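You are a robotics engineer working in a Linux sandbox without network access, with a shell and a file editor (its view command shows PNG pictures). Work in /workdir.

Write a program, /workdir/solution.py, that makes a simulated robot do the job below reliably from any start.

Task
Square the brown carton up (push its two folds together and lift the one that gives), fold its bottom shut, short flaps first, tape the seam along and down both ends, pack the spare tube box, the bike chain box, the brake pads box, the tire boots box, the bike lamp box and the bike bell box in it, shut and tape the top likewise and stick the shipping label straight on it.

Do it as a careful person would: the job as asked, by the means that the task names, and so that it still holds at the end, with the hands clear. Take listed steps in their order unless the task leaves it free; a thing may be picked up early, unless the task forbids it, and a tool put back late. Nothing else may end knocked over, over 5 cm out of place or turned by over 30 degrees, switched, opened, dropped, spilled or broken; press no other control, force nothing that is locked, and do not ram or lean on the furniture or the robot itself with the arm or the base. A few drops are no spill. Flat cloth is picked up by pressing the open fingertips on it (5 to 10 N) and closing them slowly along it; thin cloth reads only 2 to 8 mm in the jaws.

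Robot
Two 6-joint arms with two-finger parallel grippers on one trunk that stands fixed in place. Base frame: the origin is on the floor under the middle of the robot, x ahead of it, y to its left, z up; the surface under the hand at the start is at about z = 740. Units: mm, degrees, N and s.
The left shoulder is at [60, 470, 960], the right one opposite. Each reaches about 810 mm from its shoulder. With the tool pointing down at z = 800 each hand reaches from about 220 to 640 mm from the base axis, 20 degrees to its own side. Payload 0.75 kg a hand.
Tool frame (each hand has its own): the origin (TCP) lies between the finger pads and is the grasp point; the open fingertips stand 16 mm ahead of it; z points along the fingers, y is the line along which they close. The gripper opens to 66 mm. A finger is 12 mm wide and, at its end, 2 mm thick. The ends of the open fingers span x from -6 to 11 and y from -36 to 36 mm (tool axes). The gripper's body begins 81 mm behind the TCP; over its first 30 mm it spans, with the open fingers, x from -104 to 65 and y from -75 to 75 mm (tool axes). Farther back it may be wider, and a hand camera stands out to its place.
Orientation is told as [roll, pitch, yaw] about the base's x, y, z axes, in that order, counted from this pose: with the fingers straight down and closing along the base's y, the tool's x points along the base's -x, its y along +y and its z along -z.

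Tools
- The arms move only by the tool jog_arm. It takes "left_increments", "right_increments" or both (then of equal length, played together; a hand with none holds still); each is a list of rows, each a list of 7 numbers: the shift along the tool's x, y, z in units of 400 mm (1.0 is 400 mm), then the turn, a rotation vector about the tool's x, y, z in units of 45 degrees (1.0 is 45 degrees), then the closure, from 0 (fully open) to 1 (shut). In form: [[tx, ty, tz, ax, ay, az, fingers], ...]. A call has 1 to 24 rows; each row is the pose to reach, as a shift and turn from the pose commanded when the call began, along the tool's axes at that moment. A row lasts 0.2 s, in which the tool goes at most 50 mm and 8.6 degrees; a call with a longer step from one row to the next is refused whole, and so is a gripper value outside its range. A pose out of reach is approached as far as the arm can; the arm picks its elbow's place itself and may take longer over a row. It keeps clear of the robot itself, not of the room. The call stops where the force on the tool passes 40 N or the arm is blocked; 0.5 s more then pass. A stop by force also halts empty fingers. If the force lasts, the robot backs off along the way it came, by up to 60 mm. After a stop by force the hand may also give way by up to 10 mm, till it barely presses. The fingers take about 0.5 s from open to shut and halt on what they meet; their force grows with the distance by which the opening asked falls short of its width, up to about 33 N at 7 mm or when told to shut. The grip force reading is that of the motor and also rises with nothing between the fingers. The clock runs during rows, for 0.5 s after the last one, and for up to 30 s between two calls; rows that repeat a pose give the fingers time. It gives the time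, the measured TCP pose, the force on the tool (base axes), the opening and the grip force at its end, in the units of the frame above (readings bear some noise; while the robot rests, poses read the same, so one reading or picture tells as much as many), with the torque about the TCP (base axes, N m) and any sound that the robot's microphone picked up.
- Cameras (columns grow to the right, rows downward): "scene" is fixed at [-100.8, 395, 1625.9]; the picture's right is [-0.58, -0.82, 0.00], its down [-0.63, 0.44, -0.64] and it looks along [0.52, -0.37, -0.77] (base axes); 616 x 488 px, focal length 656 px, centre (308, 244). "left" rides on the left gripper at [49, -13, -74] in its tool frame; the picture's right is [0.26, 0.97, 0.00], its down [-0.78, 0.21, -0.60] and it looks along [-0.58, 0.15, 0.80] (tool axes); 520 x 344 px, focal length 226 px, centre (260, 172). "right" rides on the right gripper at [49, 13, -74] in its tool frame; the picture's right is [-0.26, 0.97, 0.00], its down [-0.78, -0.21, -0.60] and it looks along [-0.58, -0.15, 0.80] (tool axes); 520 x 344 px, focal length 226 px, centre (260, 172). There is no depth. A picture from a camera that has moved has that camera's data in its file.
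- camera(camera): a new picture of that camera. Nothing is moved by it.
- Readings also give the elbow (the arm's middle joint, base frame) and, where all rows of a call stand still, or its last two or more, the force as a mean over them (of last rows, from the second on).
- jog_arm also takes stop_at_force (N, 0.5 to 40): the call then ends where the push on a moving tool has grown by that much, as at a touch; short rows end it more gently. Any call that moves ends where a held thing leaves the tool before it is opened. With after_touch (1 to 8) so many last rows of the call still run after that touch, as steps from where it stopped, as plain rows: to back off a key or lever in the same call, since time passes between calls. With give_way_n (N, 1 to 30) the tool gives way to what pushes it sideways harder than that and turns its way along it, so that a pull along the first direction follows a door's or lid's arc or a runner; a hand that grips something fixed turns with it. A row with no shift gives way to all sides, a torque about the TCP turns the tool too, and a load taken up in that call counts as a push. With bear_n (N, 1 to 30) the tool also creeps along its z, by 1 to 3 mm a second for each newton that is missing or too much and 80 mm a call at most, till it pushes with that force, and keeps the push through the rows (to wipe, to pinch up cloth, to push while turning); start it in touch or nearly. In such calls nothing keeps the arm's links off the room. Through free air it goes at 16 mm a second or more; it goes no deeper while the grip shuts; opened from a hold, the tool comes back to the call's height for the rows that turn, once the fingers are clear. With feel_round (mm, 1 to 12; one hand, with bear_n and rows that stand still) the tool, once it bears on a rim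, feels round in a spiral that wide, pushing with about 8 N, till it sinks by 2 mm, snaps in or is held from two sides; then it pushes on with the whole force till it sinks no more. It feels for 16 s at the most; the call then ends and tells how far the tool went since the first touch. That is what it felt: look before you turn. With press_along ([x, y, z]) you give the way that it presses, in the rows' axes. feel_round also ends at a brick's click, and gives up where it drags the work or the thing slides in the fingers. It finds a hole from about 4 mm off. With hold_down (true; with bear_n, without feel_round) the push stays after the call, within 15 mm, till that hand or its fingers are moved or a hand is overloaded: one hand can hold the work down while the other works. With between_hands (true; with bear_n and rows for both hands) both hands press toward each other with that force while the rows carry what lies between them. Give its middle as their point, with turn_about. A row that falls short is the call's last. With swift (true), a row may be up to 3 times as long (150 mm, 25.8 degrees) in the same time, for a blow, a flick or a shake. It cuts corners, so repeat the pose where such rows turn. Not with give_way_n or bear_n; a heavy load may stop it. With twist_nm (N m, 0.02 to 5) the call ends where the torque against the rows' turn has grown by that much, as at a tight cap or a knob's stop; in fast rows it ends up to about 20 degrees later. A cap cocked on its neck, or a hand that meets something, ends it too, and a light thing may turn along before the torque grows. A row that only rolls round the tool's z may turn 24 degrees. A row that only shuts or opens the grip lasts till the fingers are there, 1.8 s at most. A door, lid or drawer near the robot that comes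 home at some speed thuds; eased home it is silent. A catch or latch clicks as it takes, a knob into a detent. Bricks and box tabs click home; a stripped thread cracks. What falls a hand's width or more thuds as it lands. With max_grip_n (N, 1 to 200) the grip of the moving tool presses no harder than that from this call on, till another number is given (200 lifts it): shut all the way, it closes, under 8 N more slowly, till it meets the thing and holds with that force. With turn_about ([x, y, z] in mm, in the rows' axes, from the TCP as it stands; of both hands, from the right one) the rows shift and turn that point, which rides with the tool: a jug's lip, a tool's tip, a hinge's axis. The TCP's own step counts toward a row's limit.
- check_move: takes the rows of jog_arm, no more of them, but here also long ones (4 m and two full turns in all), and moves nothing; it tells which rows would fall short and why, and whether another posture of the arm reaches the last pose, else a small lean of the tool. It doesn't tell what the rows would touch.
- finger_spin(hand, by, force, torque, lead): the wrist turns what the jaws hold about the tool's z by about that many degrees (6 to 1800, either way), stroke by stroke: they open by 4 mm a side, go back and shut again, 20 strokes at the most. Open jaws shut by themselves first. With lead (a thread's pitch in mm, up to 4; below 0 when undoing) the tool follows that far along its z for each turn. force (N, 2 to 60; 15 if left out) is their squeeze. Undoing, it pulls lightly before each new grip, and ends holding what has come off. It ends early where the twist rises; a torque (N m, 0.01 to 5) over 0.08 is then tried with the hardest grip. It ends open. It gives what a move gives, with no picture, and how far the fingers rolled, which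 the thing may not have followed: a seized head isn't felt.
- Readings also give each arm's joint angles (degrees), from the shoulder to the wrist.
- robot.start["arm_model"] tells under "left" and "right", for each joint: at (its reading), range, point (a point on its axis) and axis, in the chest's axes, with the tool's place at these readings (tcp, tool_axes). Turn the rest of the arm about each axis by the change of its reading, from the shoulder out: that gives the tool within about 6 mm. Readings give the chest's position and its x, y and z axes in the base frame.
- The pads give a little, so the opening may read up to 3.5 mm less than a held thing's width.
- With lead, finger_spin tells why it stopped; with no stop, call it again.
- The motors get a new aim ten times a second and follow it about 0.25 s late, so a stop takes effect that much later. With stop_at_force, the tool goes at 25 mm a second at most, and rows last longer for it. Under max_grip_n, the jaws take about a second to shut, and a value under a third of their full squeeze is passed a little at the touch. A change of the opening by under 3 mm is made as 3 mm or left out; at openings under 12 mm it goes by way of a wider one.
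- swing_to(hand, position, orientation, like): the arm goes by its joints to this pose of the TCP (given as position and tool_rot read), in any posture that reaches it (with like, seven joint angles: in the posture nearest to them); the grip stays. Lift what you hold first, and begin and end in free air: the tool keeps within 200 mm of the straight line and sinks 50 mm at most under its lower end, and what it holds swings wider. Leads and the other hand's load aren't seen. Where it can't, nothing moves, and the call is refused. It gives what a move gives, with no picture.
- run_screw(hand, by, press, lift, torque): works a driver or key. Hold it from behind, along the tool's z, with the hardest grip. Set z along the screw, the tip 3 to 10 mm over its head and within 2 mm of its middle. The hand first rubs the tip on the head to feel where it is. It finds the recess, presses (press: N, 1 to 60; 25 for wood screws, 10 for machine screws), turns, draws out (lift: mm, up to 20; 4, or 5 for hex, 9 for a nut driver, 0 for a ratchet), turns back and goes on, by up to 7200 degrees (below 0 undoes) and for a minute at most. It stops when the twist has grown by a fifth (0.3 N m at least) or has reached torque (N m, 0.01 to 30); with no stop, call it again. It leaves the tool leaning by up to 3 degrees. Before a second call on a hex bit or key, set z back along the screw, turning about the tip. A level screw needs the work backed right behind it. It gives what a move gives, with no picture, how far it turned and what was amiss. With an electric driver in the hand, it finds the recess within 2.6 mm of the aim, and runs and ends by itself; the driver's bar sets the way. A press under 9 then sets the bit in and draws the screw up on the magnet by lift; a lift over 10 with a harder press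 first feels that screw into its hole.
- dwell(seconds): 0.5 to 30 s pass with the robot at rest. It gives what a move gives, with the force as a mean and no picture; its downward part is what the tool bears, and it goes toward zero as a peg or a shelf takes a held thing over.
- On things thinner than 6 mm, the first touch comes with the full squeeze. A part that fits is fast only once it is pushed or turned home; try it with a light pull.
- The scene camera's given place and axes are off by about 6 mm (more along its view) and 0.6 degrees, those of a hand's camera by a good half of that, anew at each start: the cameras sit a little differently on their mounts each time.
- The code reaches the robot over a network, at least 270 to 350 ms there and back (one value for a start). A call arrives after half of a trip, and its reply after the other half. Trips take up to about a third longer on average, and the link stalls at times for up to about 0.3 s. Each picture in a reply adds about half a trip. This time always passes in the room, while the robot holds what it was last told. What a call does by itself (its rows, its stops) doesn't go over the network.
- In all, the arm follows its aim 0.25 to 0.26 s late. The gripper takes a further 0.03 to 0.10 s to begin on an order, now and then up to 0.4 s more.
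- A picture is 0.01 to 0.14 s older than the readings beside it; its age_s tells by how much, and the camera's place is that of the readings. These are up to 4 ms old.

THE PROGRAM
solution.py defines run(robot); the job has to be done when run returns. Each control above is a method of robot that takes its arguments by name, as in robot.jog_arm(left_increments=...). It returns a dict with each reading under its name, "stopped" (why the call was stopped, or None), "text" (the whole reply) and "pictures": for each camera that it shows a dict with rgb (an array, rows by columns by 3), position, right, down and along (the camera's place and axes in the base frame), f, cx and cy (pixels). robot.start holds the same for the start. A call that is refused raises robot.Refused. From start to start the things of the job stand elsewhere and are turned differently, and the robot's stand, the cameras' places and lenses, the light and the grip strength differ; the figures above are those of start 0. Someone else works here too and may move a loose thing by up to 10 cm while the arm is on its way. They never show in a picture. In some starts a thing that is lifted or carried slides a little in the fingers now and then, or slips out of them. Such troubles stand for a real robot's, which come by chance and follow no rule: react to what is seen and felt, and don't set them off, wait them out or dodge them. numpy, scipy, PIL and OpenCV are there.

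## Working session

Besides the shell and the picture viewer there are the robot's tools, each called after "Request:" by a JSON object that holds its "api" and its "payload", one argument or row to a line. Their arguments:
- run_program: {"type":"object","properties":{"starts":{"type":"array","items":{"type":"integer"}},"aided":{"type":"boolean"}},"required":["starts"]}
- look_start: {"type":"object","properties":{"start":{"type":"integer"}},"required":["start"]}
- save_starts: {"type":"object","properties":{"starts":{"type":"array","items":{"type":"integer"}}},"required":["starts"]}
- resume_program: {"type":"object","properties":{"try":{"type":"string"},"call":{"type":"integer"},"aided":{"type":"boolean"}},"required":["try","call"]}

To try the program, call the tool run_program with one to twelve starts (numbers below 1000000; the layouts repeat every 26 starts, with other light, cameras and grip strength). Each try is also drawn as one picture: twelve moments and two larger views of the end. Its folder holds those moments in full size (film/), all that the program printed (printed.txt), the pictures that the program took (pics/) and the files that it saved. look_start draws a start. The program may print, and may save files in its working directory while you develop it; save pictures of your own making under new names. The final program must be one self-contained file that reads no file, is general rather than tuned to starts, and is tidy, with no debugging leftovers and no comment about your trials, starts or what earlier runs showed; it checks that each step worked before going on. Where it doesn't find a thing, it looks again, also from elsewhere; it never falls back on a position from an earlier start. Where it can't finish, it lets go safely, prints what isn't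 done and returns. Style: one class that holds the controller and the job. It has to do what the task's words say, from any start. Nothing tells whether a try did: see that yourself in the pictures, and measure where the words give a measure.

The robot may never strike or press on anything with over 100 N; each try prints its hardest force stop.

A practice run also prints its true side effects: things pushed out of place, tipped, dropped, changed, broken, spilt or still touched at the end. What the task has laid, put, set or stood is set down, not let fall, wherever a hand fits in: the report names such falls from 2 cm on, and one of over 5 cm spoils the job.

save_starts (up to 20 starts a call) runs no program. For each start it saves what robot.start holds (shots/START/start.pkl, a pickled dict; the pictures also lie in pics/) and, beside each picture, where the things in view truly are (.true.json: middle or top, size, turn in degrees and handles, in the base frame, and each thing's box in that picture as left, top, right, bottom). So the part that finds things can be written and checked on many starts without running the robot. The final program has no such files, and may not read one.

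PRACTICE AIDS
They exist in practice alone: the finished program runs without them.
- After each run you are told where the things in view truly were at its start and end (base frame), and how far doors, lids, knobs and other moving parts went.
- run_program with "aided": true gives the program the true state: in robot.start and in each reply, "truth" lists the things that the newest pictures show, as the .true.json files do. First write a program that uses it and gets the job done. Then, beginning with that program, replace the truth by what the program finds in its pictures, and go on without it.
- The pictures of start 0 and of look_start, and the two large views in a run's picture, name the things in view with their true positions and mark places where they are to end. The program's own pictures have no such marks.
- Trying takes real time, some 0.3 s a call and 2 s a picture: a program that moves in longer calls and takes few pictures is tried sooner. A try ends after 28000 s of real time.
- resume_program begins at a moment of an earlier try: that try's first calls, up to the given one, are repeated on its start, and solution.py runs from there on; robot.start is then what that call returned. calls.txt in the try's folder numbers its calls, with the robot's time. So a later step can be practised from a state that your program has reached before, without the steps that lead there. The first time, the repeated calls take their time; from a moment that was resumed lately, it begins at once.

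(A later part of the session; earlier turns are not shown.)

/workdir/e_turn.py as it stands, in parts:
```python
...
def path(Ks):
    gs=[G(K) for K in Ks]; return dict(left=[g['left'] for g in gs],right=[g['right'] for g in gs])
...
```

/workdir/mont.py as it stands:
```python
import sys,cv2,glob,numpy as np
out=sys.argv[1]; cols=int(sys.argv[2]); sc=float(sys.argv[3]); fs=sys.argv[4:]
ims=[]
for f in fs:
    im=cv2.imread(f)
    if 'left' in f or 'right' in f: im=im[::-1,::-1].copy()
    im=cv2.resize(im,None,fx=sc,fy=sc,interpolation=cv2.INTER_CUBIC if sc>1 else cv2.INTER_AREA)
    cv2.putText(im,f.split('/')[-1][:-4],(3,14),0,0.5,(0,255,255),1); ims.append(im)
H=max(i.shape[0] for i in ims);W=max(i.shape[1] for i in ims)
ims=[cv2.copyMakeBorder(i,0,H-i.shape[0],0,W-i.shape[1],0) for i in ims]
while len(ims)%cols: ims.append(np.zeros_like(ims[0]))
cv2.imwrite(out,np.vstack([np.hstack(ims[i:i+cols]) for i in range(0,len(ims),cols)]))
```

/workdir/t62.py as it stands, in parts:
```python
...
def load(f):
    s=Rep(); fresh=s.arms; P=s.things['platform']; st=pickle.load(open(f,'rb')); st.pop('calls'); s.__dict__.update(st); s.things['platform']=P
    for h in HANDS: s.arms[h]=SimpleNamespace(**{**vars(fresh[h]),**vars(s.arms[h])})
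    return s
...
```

View /workdir/v/a.png

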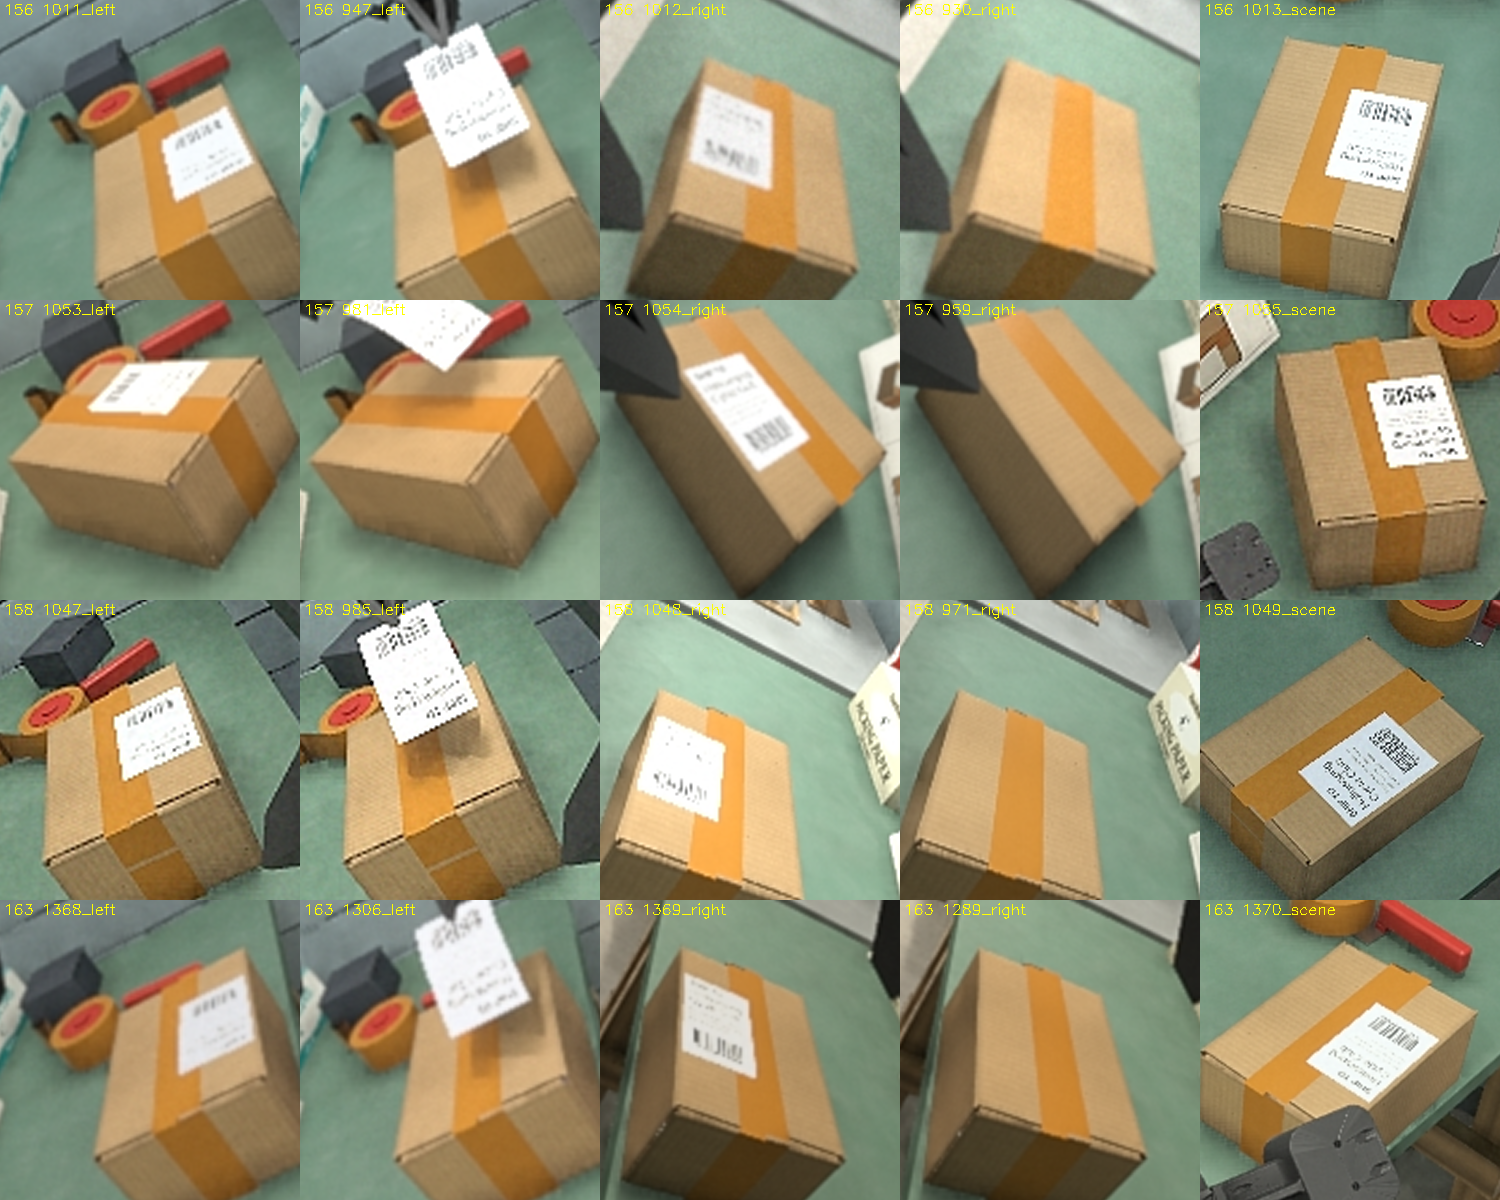

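View /workdir/v/b.png

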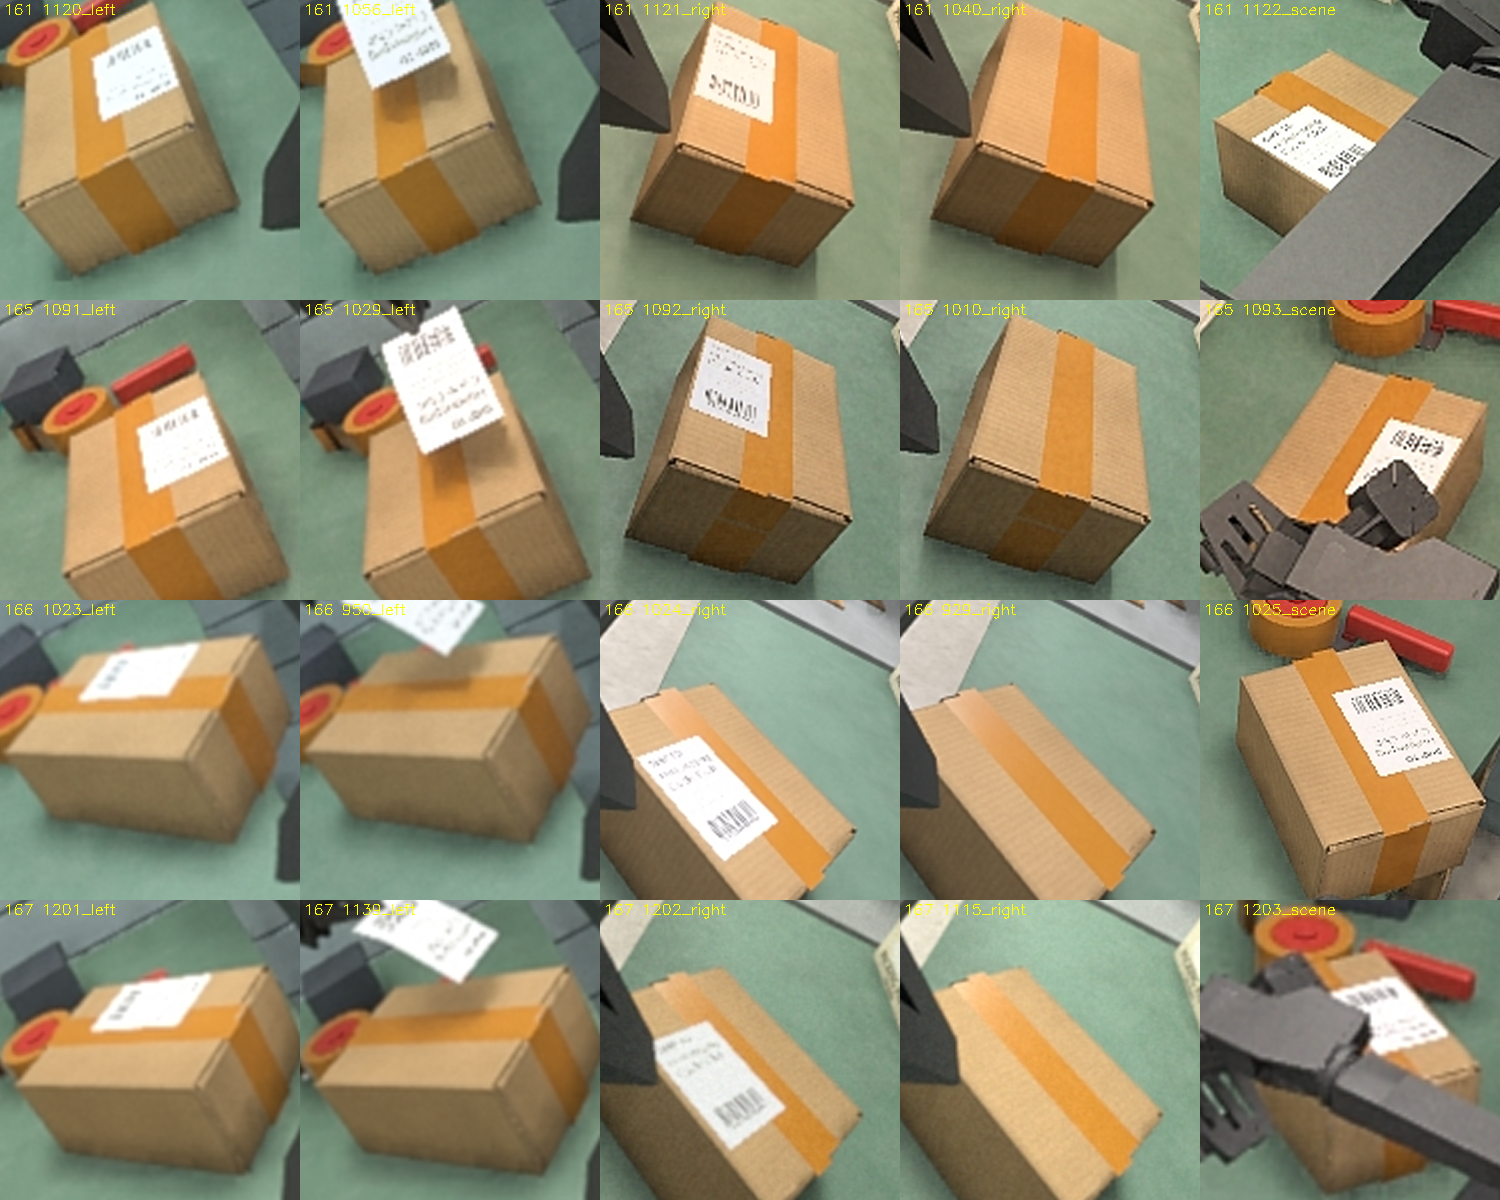

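View /workdir/v/c.png

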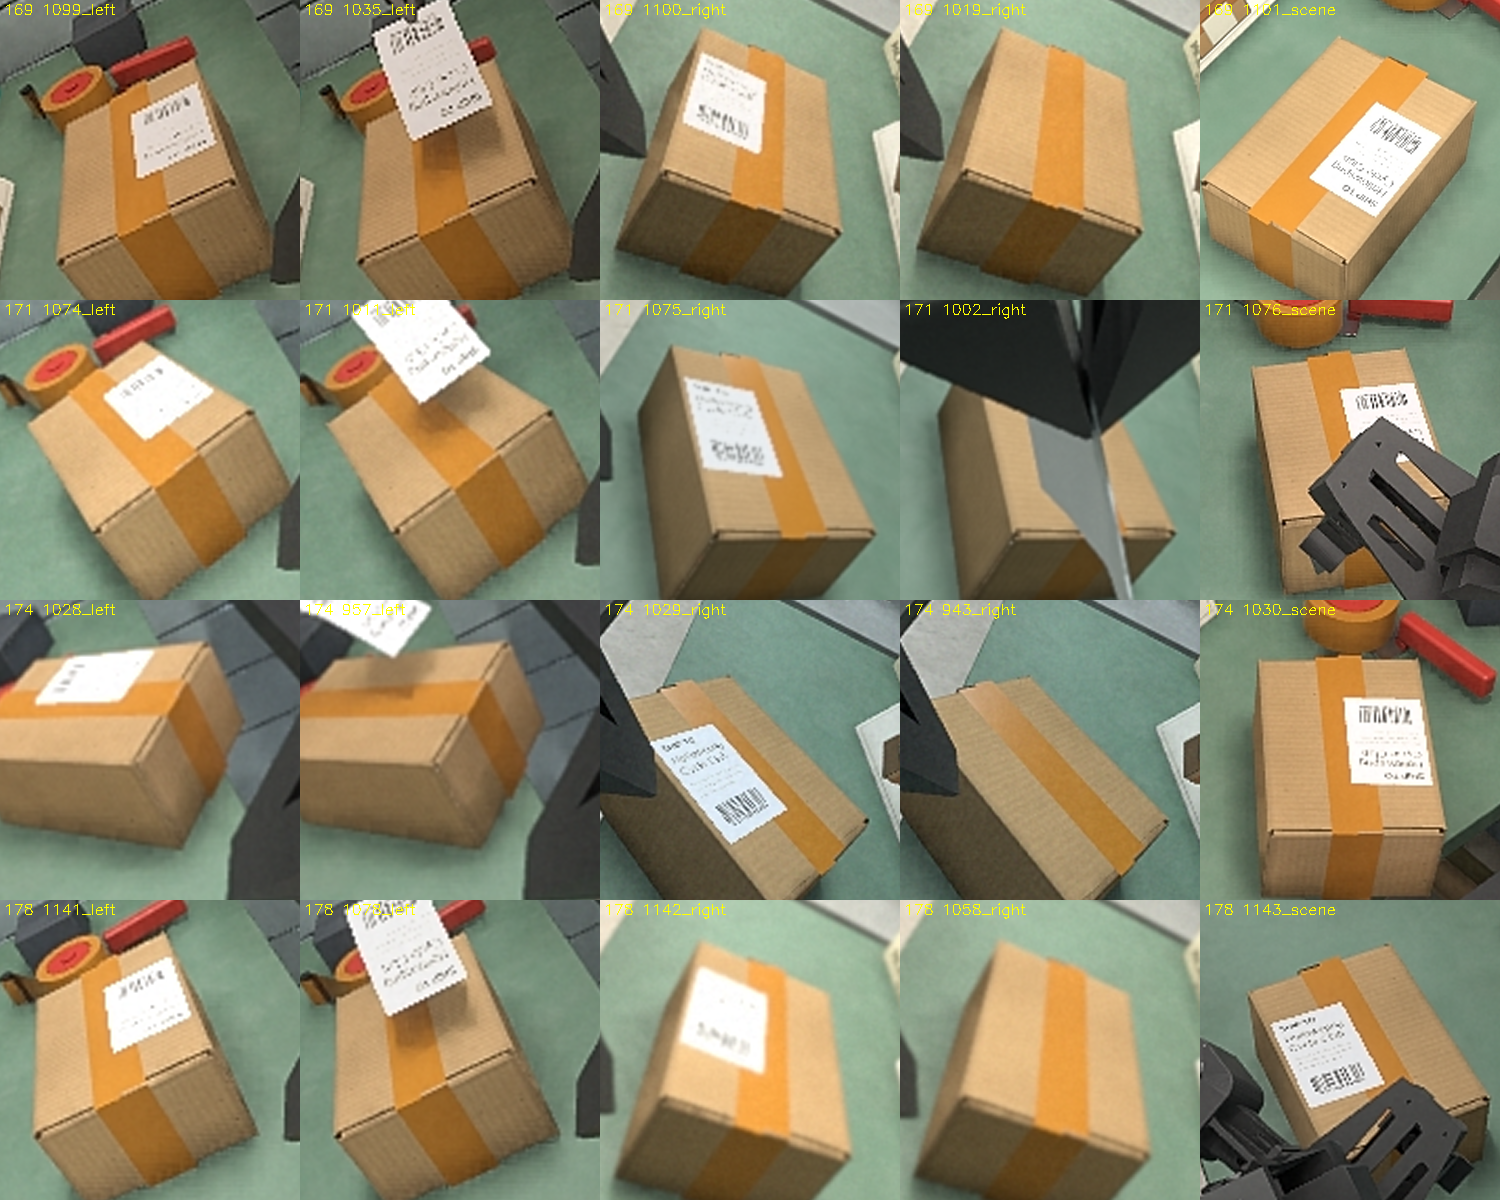

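```bash
cd /workdir && sed -n 520,1000p src/p3_job.py
```

```text
                    least = min(map(room, postures))
                    score = min(1.5 * least, 16) - cost
                    if score > best.score and least > 2 and spare_range(np.array(postures) - self.arms['right'].offset) > 5:
                        best = SimpleNamespace(score=score, postures=postures)
        if best.postures is None:
            raise RuntimeError('the tape gun is out of reach')
        return best

    def free_gun(self):
        """If the hand cannot take the gun where it lies, drags it to the nearest clear place where it can."""
        with contextlib.suppress(RuntimeError):
            return self.plan_gun(self.gun)
        for by in sorted(itertools.product(range(-100, 101, 25), range(-100, 101, 25), (0, -15, 15)), key=norm):
            goal = moved(self.gun, by)
            with contextlib.suppress(RuntimeError):
                if distance(skin(gun_blocks(goal)), self.world('gun', 'table')) > 10 and self.plan_gun(goal).score > 8:
                    break
        else:
            raise RuntimeError('there is no place where the tape gun can be taken')
        self.drag_gun(goal)
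        return self.plan_gun(self.gun)

    def plan_gun_drag(self, goal):
        """To drag the gun by its handle: near the roll if there is room, or else by its end."""
        frames, ways = [self.gun, *between(self.gun, goal, 3)], {}
        for holds in (((30, -55), (15, -55), (0, -62), (-15, -85)), ((30, -130), (0, -130))):
            for (lean, x), end in itertools.product(holds, (0, 180)):
                grips = [moved(frame @ gun_grip(lean, x, 0), [0, 0, end]) for frame in frames]
                ways[lean, x, end] = [shift(grips[0], 70 * Z), *grips, shift(grips[-1], 140 * Z)]
            with contextlib.suppress(RuntimeError):
                return self.plan('right', ways, self.world('gun', 'table', 'drop'), 46, 0)
        raise RuntimeError('the hand finds no room at the tape gun')

    def drag_gun(self, goal):
        """Drags the gun over the table by its handle till it lies there."""
        for _ in range(4):
            if alike(self.gun, goal, 15, 10):
                return
            plan = self.plan_gun_drag(goal)
            self.set_grip(0.3, 'right')
            self.travel('right', plan.q)
            self.go({'right': plan.path[1]}, 6, hold=1)
            self.go(grip={'right': 1}, hold=5)
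            self.go({'right': plan.path[2:-1]}, 5, 3, hold=1)
            self.go(grip={'right': 0.3}, hold=5)
            self.go({'right': plan.path[-1]}, 12)
            self.set_grip(0, 'right')
            self.gun = goal
            self.find_gun()
        raise RuntimeError('the tape gun does not slide to its place')

    def take_gun(self):
        """Lifts the gun in a light grip close to the roll, so that its handle tips up against the hand, and grips hard."""
        was = self.gun
        self.set_grip(0, 'right')
        self.travel('right', self.plan_gun(was).postures[0])
        self.find_gun()
        self.gun_home = self.gun @ inv(was) @ self.gun_home
        high, over, on = self.free_gun().postures
        self.set_grip(0.15, 'right')
        self.travel('right', high)
        self.bend('right', over, 20)
        if self.share_of('red', self.shoot('right'), [place(self.gun, gun_parts()[1])]) < 0.3:
            raise RuntimeError('the tape gun has been moved')
        self.bend('right', on, 6)
        self.go(grip={'right': 1}, hold=7, max_grip_n=20)
        self.hold_gun(HELD)
        del self.things['gun']
        self.rack = high, over, on
        self.bend('right', over, 6)
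        self.bend('right', high, 10)
        self.go(grip={'right': 1}, hold=4, max_grip_n=200)
        self.check_gun()

    def put_gun_back(self):
        """Lays the gun down the way it was lifted, and sees to it that it lies where it was found."""
        high, over, on = self.rack
        if self.gap('right') > 10:
            self.travel('right', high)
            self.bend('right', over, 14)
            self.bend('right', on, 5)
        self.hold_gun(None)
        self.go(grip={'right': 0.15}, hold=5)
        if self.aim('right')[2, 3] < TABLE + 60:
            self.bend('right', over, 10)
        self.things['gun'] = gun_blocks(self.gun)
        self.travel('right', high)
        self.set_grip(0, 'right')
        self.find_gun()
        self.drag_gun(self.gun_home)

    def hold_gun(self, held):
        """Notes the gun's pose in the right hand's frame."""
        arm, self.held = self.arms['right'], held
        if held is None:
            arm.load, arm.contact, arm.cargo = None, TIP, None
            return
        arm.load, arm.contact = (0.3, place(held, [10, 0, 0])), place(held, ROLLER)
        arm.cargo = skin(gun_blocks(held), 20)

    def seam(self):
        """The frame on the shut carton whose y runs along the seam to the left."""
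        return shift(facing(self.carton, X), 1.5 * Z)

    def on_seam(self, y, z, nod):
        """The right hand with the gun's roller at that place along and over the seam."""
        top = self.seam()
        return gun_pose(place(top, [0, y, z]), top[:3, 1], nod) @ inv(self.gun_in_hand())

    def gun_in_hand(self):
        return HELD if self.held is None else self.held

    def plan_tape(self):
        """The gun's course, and how the left hand holds the long flaps down ahead of it and beside it."""
        top, blocks = self.seam(), self.world(*CARTON)
        ahead = {(tilt, y): [tip_at(place(top, [0, y + back, z]), fork(-top[:3, 1], tilt))
                             for back, z in ((60, 70), (0, 80), (0, 3))] for tilt, y in ((25, 90), (35, 90), (45, 90), (48, 98))}
        beside = {(y, yaw, flip): [touching(place(top, [52, y, 0]), Z, chisel(rz(yaw) @ -top[:3, 0], 47, flip), off)
                                   for off in (50, 0)] for y in (-30, 0, 30) for yaw in range(0, 61, 15) for flip in (1, -1)}
        course = self.plan('right', {0: [self.on_seam(*mark) for mark in COURSE]}, self.world(*CARTON, 'gun'), least=-4)
        strain = max(own_weight('right', q)[1] for q in trace('right', dense(course.path), course.q))
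        course.score, plans = min(course.score, 20 * (STRONGEST - strain)), {'gun': course}
        for name, ways, gap, marks in (('ahead', ahead, 66, COURSE[:1]), ('beside', beside, 0, COURSE[5:8])):
            hands = dense([self.on_seam(*mark) for mark in marks])[::2]
            other = [b for T, q in zip(hands, trace('right', hands, course.q))
                     for b in arm_blocks('right', q) + gun_blocks(T @ self.gun_in_hand())]
            plans[name] = self.plan('left', ways, blocks + other, gap)
        return plans

    def press_top(self, plan, closure):
        """The left hand bears on the long flaps."""
        self.set_grip(closure, 'left')
        self.travel('left', plan.q)
        self.go({'left': plan.path[1:]}, 8)
        self.go(push={'left': -14 * Z}, rows=3)

    def tape(self):
        """Lays one strip up the far end, along the seam and down the near end, and cuts it there."""
        top, plans = self.seam(), self.plan_tape()
        along = top[:3, 1]

        def roll(marks, forward, down, speed=5):
            self.go({'right': [self.on_seam(*mark) for mark in marks]}, speed, 3, push={'right': forward * along - down * Z})
            self.feel_gun()
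            return place(inv(top) @ self.where('right') @ self.held, ROLLER)

        self.park('left')
        self.travel('right', plans['gun'].q)
        self.confirm_carton('left')
        self.press_top(plans['ahead'], 0)
        self.set_flaps(X, 90)
        self.sounds.clear()
        for force in (10, 11, 13):
            roll(COURSE[1:2], 0, 0, 15)
            self.check_gun()
            roll(COURSE[2:3], 0, 0, 3)
            roll(COURSE[2:3], force, 0)
            if self.heard('rip'):
                break
        else:
            raise RuntimeError('the tape does not stick')
        roll([(-END, -15, FAR - 2)], force, -1)
        cuts = self.heard('snap')
        roll([(-END, 2, FAR - 4)], force, -2)
        roll([(-END, 14, FAR - 10)], 4, -2, 3)
        roll([(-END + 6, 20, 20), (-104, 18, 15)], 0, 0, 3)
        self.look_at_gun()
        for y in range(-104, -78, 5):
            if roll([(y, 17, 15)], 0, 0, 3)[1] > -106 and roll([(y + 4, 12, 8)], 2, 10, 2)[1] > -106:
                break
        else:
            raise RuntimeError('the roller does not get over the edge')
        if roll([(-30, 12, -8)], 2, 10)[1] < -50 or self.heard('snap') > cuts:
            raise RuntimeError('the tape does not run along the seam')
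        held = self.aim('left')
        self.go({'left': shift(held, 15 * Z)}, 5, push={'left': np.zeros(3)})
        self.go({'left': [shift(held, 50 * along + 25 * Z), shift(held, 100 * along + 60 * Z)]}, 15)
        self.press_top(plans['beside'], 1)
        roll([(20, 12, -20)], 2, 11)
        roll([(60, 12, -30)], 2, 11)
        roll([(100, 12, -40)], 1, 12)
        roll([(HALF_L - 4, 12, -42)], 0, 12, 3)
        roll([(HALF_L - 2, 13, -48)], 0, 0, 1)
        roll([(HALF_L + 4, 15, NEAR)], 0, 0, 3)
        roll([(END + 4, 8, NEAR)], 0, 0, 3)
        roll([(END + 2, -4, NEAR)], 0, 0, 3)
        laid = self.heard('rip')
        roll([(END, -5, NEAR)], -9, 0, 1)
        _, y, z = roll([(END, -20, NEAR)], -9, 1)
        last = -20 - (TAB + z - 1.15 * (END - y))
        roll([(END, last, NEAR)], -9, 1, 3)
        whole = self.heard('snap') == cuts
        for nod in (-50, -45, -40, -35, -30, -25):
            roll([(END + max(0, nod + 38) * 0.4, last + 5, nod)], -5, 0)
        roll(COURSE[9:], 0, 0, 10)
        self.go({'left': plans['beside'].path[0]}, 10, push={'left': np.zeros(3)})
        if not (whole and self.heard('rip') > laid > 11):
            raise RuntimeError('the tape has not run off the roll all the way')

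    def leave_course(self):
        """Eases the gun up from either end of the carton, where the arm is stretched too far to lift it briskly."""
        for low, high in ((COURSE[2], COURSE[0]), (COURSE[7], COURSE[-1])):
            if alike(self.aim('right'), self.on_seam(*low), 50, 15):
                with contextlib.suppress(RuntimeError):
                    self.go({'right': self.on_seam(*high)}, 3, 1)

    # ------------------------------------------------------------------------------------------------ the label

    def plan_peel(self):
        label = self.label
        ahead, ways = label[:3, 0], {}
        for dip, side, flip in itertools.product((25, 35, 40), range(-60, 61, 10), (1, -1)):
            R = rot(dip * label[:3, 1]) @ rz(side) @ chisel(ahead, 90, flip)
            grip = tip_at(place(label, [-LABEL[0] / 2 + 12, 0, 0]), R)
            ways[dip, side, flip] = [shift(grip, up * Z - back * ahead)
                                     for back, up in ((16, 45), (16, 0), (0, 0), (0, 12), (0, 30), (10, 55), (20, 90), (20, 140))]
        for dip, side, least in ((35, 0, 8), (35, 20, 8), (35, 40, 6), (40, 60, 4), (40, 60, 0)):
            with contextlib.suppress(RuntimeError):
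                some = {key: way for key, way in ways.items() if key[0] <= dip and abs(key[1]) <= side}
                return self.plan('right', some, self.world('feeder', 'label'), 24, least=least)
        raise RuntimeError('the label is out of reach')

    def take_label(self):
        """Pinches the label's free end and peels it off its feeder."""
        for _ in range(4):
            was = self.label
            shot = self.face('right', was[:3, 3], [[x, y, -1] for x in (0, 0.5, 1) for y in (-0.5, 0)], 260)
            self.find('label', self.see_label, 'right', [shot])
            if alike(was, self.label, 8, 4):
                break
        plan = self.plan_peel()
        self.set_grip(0.62, 'right')
        self.travel('right', plan.q)
        self.go({'right': plan.path[1:3]}, 5, hold=1)
        self.go({'right': plan.path[3]}, 6, grip={'right': 0.85})
        self.go(grip={'right': 1}, hold=4)
        self.go({'right': plan.path[4:]}, 4)
        del self.things['label']
        self.pinch = label_grip(*plan.key[1:])
        self.arms['right'].cargo = place(inv(self.pinch), np.vstack(label_parts() + label_parts(10, 6)))

    def plan_stick(self, pinch):
        """The right hand's arc that lays the label down from its far end, and the left hand's way of pressing it."""
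        spot, blocks = self.seam() @ pose([LABEL_X, 0, 0]), self.world(*CARTON)
        arc = [spot @ pose(LABEL[0] / 2 * Y - 101 * rx(-angle) @ Y) @ pinch for angle in (40, 30, 20, 12, 5)]
        ways = {(yaw, flip): [spot @ touching(np.array([x, y, 0]), Z, chisel(rz(yaw) @ -Y, 47, flip), off)
                              for x, y, off in ((0, 44, 50), (26, 44, 0), (26, -44, 0), (-26, -44, 0), (-26, 44, 0))]
                for yaw in (-30, -15, 0, 15, 30) for flip in (1, -1)}
        return {'left': self.plan('left', ways, blocks), 'right': self.plan('right', {0: [shift(arc[0], 50 * Z), *arc]}, blocks)}

    def lay_label(self):
        """Brings the label over the carton, turns it into line with the seam and lays it down."""
        arm = self.arms['right']
        if arm.cargo is None:
            pinch = label_grip(*self.plan_peel().key[1:])
            self.slide_for(lambda: self.plan_stick(pinch), (-40, -80, 0), (0, 20, -20, 40))
            self.take_label()
        self.travel('right', self.plan_stick(self.pinch)['right'].q)
        hanging = self.look_at_label(self.where('right') @ inv(self.pinch))
        if hanging is None:
            arm.cargo = None
            raise RuntimeError('the label is not in the fingers')
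        self.pinch = inv(hanging) @ self.where('right')
        self.confirm_carton('left')
        plan = self.plan_stick(self.pinch)['right']
        self.travel('right', plan.q)
        self.go({'right': plan.path[1]}, 5)
        arm.cargo = None
        self.go({'right': plan.path[2:]}, 3)

    def press_label(self):
        """Holds the label down while the right hand lets go of it, and presses it on all over."""
        spot, held, plan = self.seam() @ pose([LABEL_X, 0, 0]), self.aim('right'), self.plan_stick(self.pinch)['left']
        dabs = [(0, 44), (0, 22), (0, 0), (0, -22), (0, -44), (26, -44), (-26, -44), (-26, 0), (26, 0), (26, 44), (-26, 44)]
        self.set_grip(1, 'left')
        self.travel('left', plan.q)
        for x, y in dabs:
            on = touching(place(spot, [x, y, 0]), Z, plan.path[0][:3, :3])
            self.go({'left': shift(on, 14 * Z)}, 12)
            self.go({'left': on}, 4)
            self.go(push={'left': -9 * Z}, rows=3, hold=2)
            if self.arms['right'].grip:
                self.go(grip={'right': 0.85}, hold=4)
                self.go({'right': [shift(held, -30 * spot[:3, 1]), shift(held, -70 * spot[:3, 1] + 30 * Z)]}, 4)
                self.park('right')
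            self.go({'left': shift(on, 14 * Z)}, 5, push={'left': np.zeros(3)})
        self.go({'left': shift(on, 60 * Z)}, 12)
        self.check_label()

    def check_label(self):
        shots = self.watch()
        self.find('carton', self.see_carton, 'left', shots)
        spot = self.seam() @ pose([LABEL_X, 0, 0], rz(90))
        label, _ = self.locate(shots, corners([block(np.eye(4), [0, 0, 0], [*LABEL, 0.4])]), ['white'], spot[2, 3], spot)
        self.note_fit('stuck', _, [yaw_of(label) - yaw_of(spot), *(label - spot)[:2, 3]] if _ else [0])
        if label is None or abs(wrap(yaw_of(label) - yaw_of(spot), 180)) > 6 or norm((label - spot)[:2, 3]) > 25:
            raise RuntimeError('the label does not lie straight on the carton')

    # ----------------------------------------------------------------------------------------------------- the job

    def seal(self):
        """Fetches the gun, tapes the seam that is up, and puts the gun back."""
        self.free_gun()
        self.slide_for(lambda: {**self.plan_tape(), 'take': self.plan_gun(self.gun)},
                       (-120, -105, -135, -90, -150), (47, 50, 44, 41))
        self.take_gun()
        self.tape()
        self.park('left')
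        self.put_gun_back()
        self.find_carton()
        if min(self.pair(X)) < 78:
            raise RuntimeError('the tape does not hold the flaps down')
        self.set_carton(self.carton, [TUCKED, TUCKED, 90, 90])

    def retreat(self):
        """Stops pushing, lets go of the carton, puts the gun back, and draws both hands clear."""
        self.go(push={hand: np.zeros(3) for hand in HANDS}, rows=3)
        for hand, arm in self.arms.items():
            if arm.cargo is None and self.room(hand, arm.q, self.world()) < 40:
                self.set_grip(min(arm.grip, 0.85), hand)
                with contextlib.suppress(RuntimeError):
                    self.bend(hand, nudged(hand, arm.q, 45 * Z - 55 * self.aim(hand)[:3, 2]), 10)
        self.park('left')
        if self.held is not None:
            self.leave_course()
            self.put_gun_back()
        self.park()

    def attempt(self, name, step, tries=5):
        """Does a step; if it goes wrong, draws back, looks at the carton and begins it again. False if all tries fail."""
        for count in range(tries):
            try:
                if count:
                    self.retreat()
                    self.find_carton()
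                step()
                return True
            except (*TROUBLES, self.robot.Refused) as trouble:
                self.trouble(trouble)
                print(f'Trouble in the step "{name}": {trouble}')
        return False

    def steps_of_job(self):
        return [('look the table over', self.survey),
                ('square the carton up', self.square_up),
                ('stand it bottom up', self.stand_up),
                ('shut the bottom', self.shut),
                ('tape the bottom', self.seal),
                ('turn the carton over', self.turn_over),
                ('spread its top flaps', self.open_up),
                *((f'pack the {name}', functools.partial(self.stow, name)) for name in STOWAGE),
                ('shut the top', self.shut),
                ('tape the top', self.seal),
                ('lay the label on', self.lay_label),
                ('press the label down', self.press_label)]

    def work(self):
        """Does the job; where it cannot go on, it lets go and tells what is not done."""
        steps = self.steps_of_job()
        while steps and self.attempt(*steps[0]):
            steps.pop(0)
        if steps:
            print('Not done: ' + ', '.join(name for name, _ in steps) + '.')
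            with contextlib.suppress(*TROUBLES, self.robot.Refused):
                self.retreat()
        else:
            print('The carton is packed, taped and labelled.')


def run(robot):
    Packer(robot).work()
```

```bash
cd /workdir && cat > endw.py <<'EOF'
# the views that show the far end wall best, among the last pictures
import sys,glob,json,cv2,numpy as np,os
run='089'; rows=[]
for st,(x,y),(wx,wy) in ((157,(398,-121),(483,-201)),(166,(370,-107),(464,-177)),(167,(376,-125),(468,-197)),(174,(376,-114),(467,-188))):
    d=f'runs/{run}_start{st}/pics'
    fs=sorted(glob.glob(d+'/*.png'),key=lambda f:int(os.path.basename(f).split('_')[0]))[-22:]
    w=np.array([wx,wy,800.]); n=np.array([wx-x,wy-y,0.]); n/=np.linalg.norm(n); c=[]
    for f in fs:
        j=json.load(open(f[:-4]+'.json')); p=w-j['position']; z=p@j['along']
        if z<50: continue
        u=j['cx']+j['f']*(p@j['right'])/z; v=j['cy']+j['f']*(p@j['down'])/z
        if 0<u<2*j['cx'] and 0<v<2*j['cy']: c.append((-(p@n)/np.linalg.norm(p),f,j,u,v,z))
    row=[]
    for q,f,j,u,v,z in sorted(c,key=lambda t:-t[0])[:4]:
        s=150/(j['f']*130/z); im=cv2.warpAffine(cv2.imread(f),np.array([[s,0,150-s*u],[0,s,150-s*v]]),(300,300),flags=cv2.INTER_CUBIC)
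        cv2.putText(im,f'{st} '+os.path.basename(f)[:-4]+' %.2f'%q,(3,14),0,0.5,(0,255,255),1); row.append(im)
    rows.append(np.hstack(row))
cv2.imwrite('v/a.png',np.vstack(rows))
EOF
python3 endw.py 2>&1 | tail -3; python3 mont.py v/b.png 4 0.6 $(for s in 156 157 158 161 163 165 166 167 169 171 174 178; do ls runs/089_start$s/film/11_*; done) 2>&1 | tail -3
```

```text
(no output)
```

View /workdir/v/a.png

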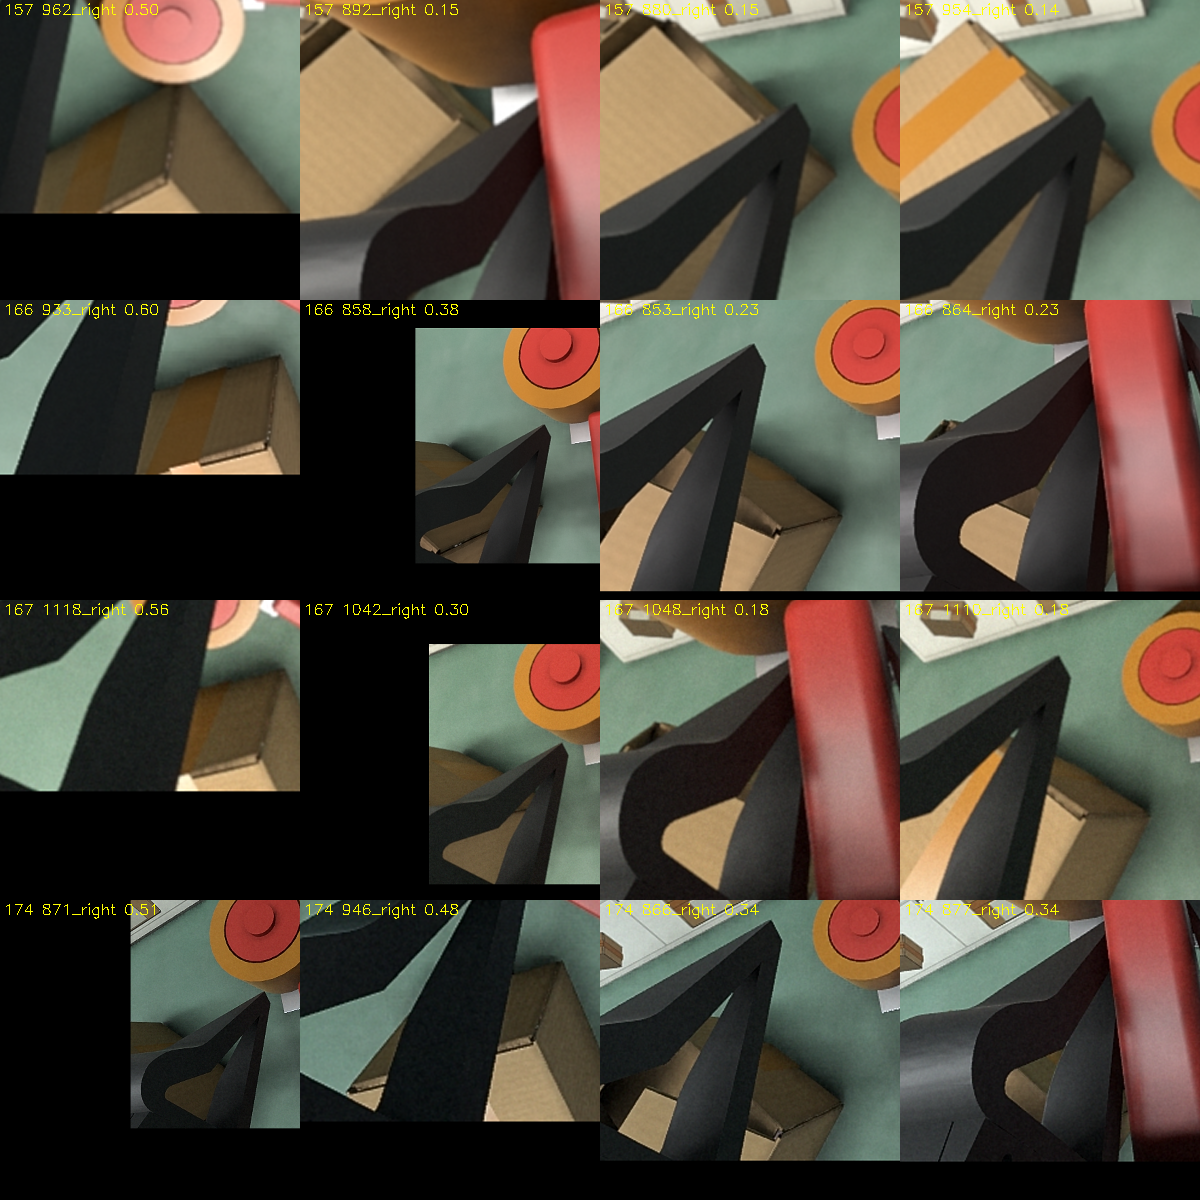

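View /workdir/v/b.png

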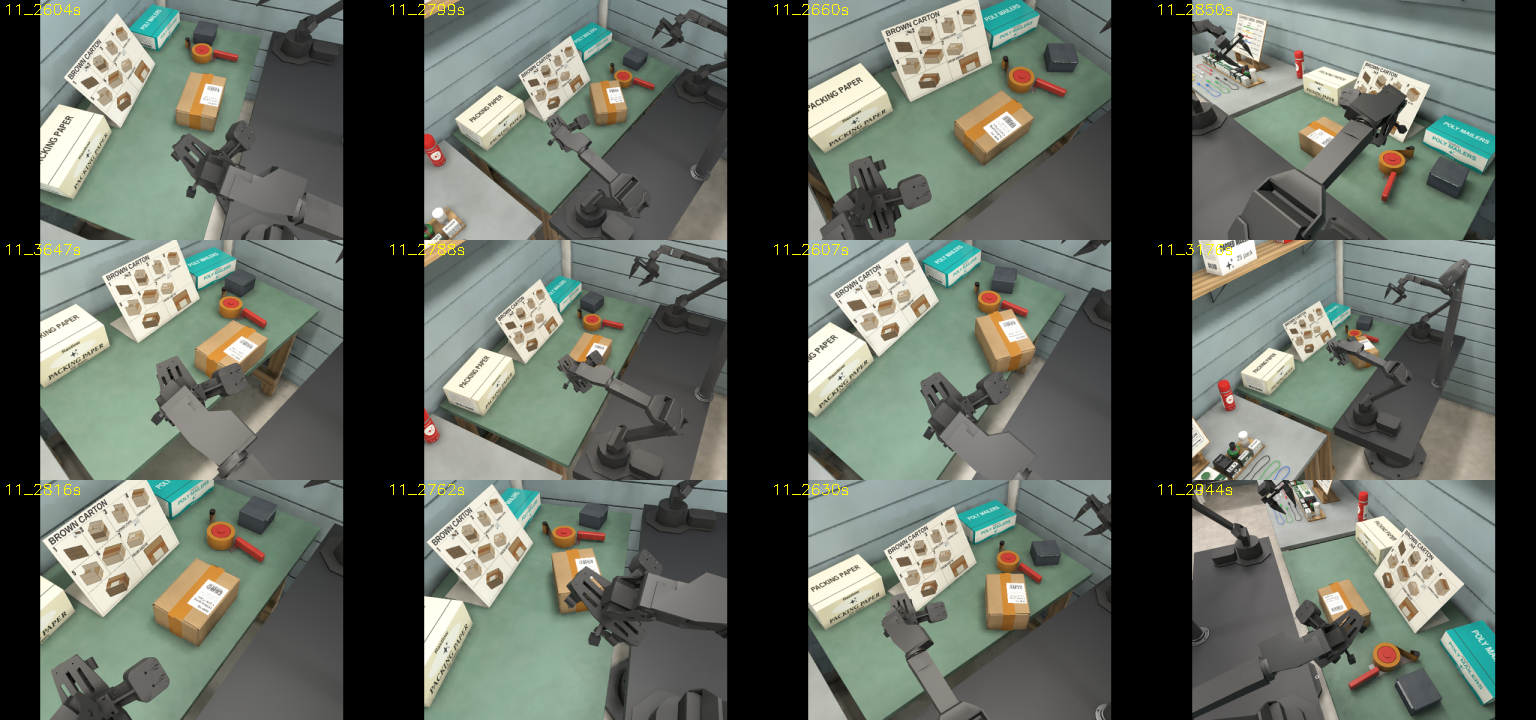

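```bash
cd /workdir && cat > packv.py <<'EOF'
# per try: the views into the carton just after the last box, before the top is shut
import sys,glob,json,cv2,numpy as np,os
run=sys.argv[1]; tiles=[]
for d in sorted(glob.glob(f'runs/{run}_start*')):
    fs=sorted(glob.glob(d+'/pics/*.png'),key=lambda f:int(os.path.basename(f).split('_')[0]))
    js=[json.load(open(f[:-4]+'.json')) for f in fs]
    # the last left picture from over the boxes' side of the table marks the last pick
    k=max(i for i,(f,j) in enumerate(zip(fs,js)) if 'left' in os.path.basename(f) and j['position'][1]>150 and j['position'][2]<900 and j['along'][2]<-0.6 and i<len(fs)-25)
    pick=[f for f in fs[k+1:] if 'left' in os.path.basename(f)][:2]
    for f in pick[1:]:
        j=json.load(open(f[:-4]+'.json')); p=np.array([400,0,820.])-j['position']; z=p@j['along']
        u=j['cx']+j['f']*(p@j['right'])/z; v=j['cy']+j['f']*(p@j['down'])/z; s=180/(j['f']*130/z)
        im=cv2.warpAffine(cv2.imread(f),np.array([[s,0,180-s*u],[0,s,180-s*v]]),(360,360),flags=cv2.INTER_CUBIC)
        cv2.putText(im,d[-3:]+' '+os.path.basename(f)[:-4],(3,14),0,0.5,(0,255,255),1); tiles.append(im)
cv2.imwrite('v/a.png',np.vstack([np.hstack(tiles[i:i+4]) for i in range(0,len(tiles),4)]))
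EOF
python3 packv.py 089 2>&1 | tail -3
```

```text
(no output)
```

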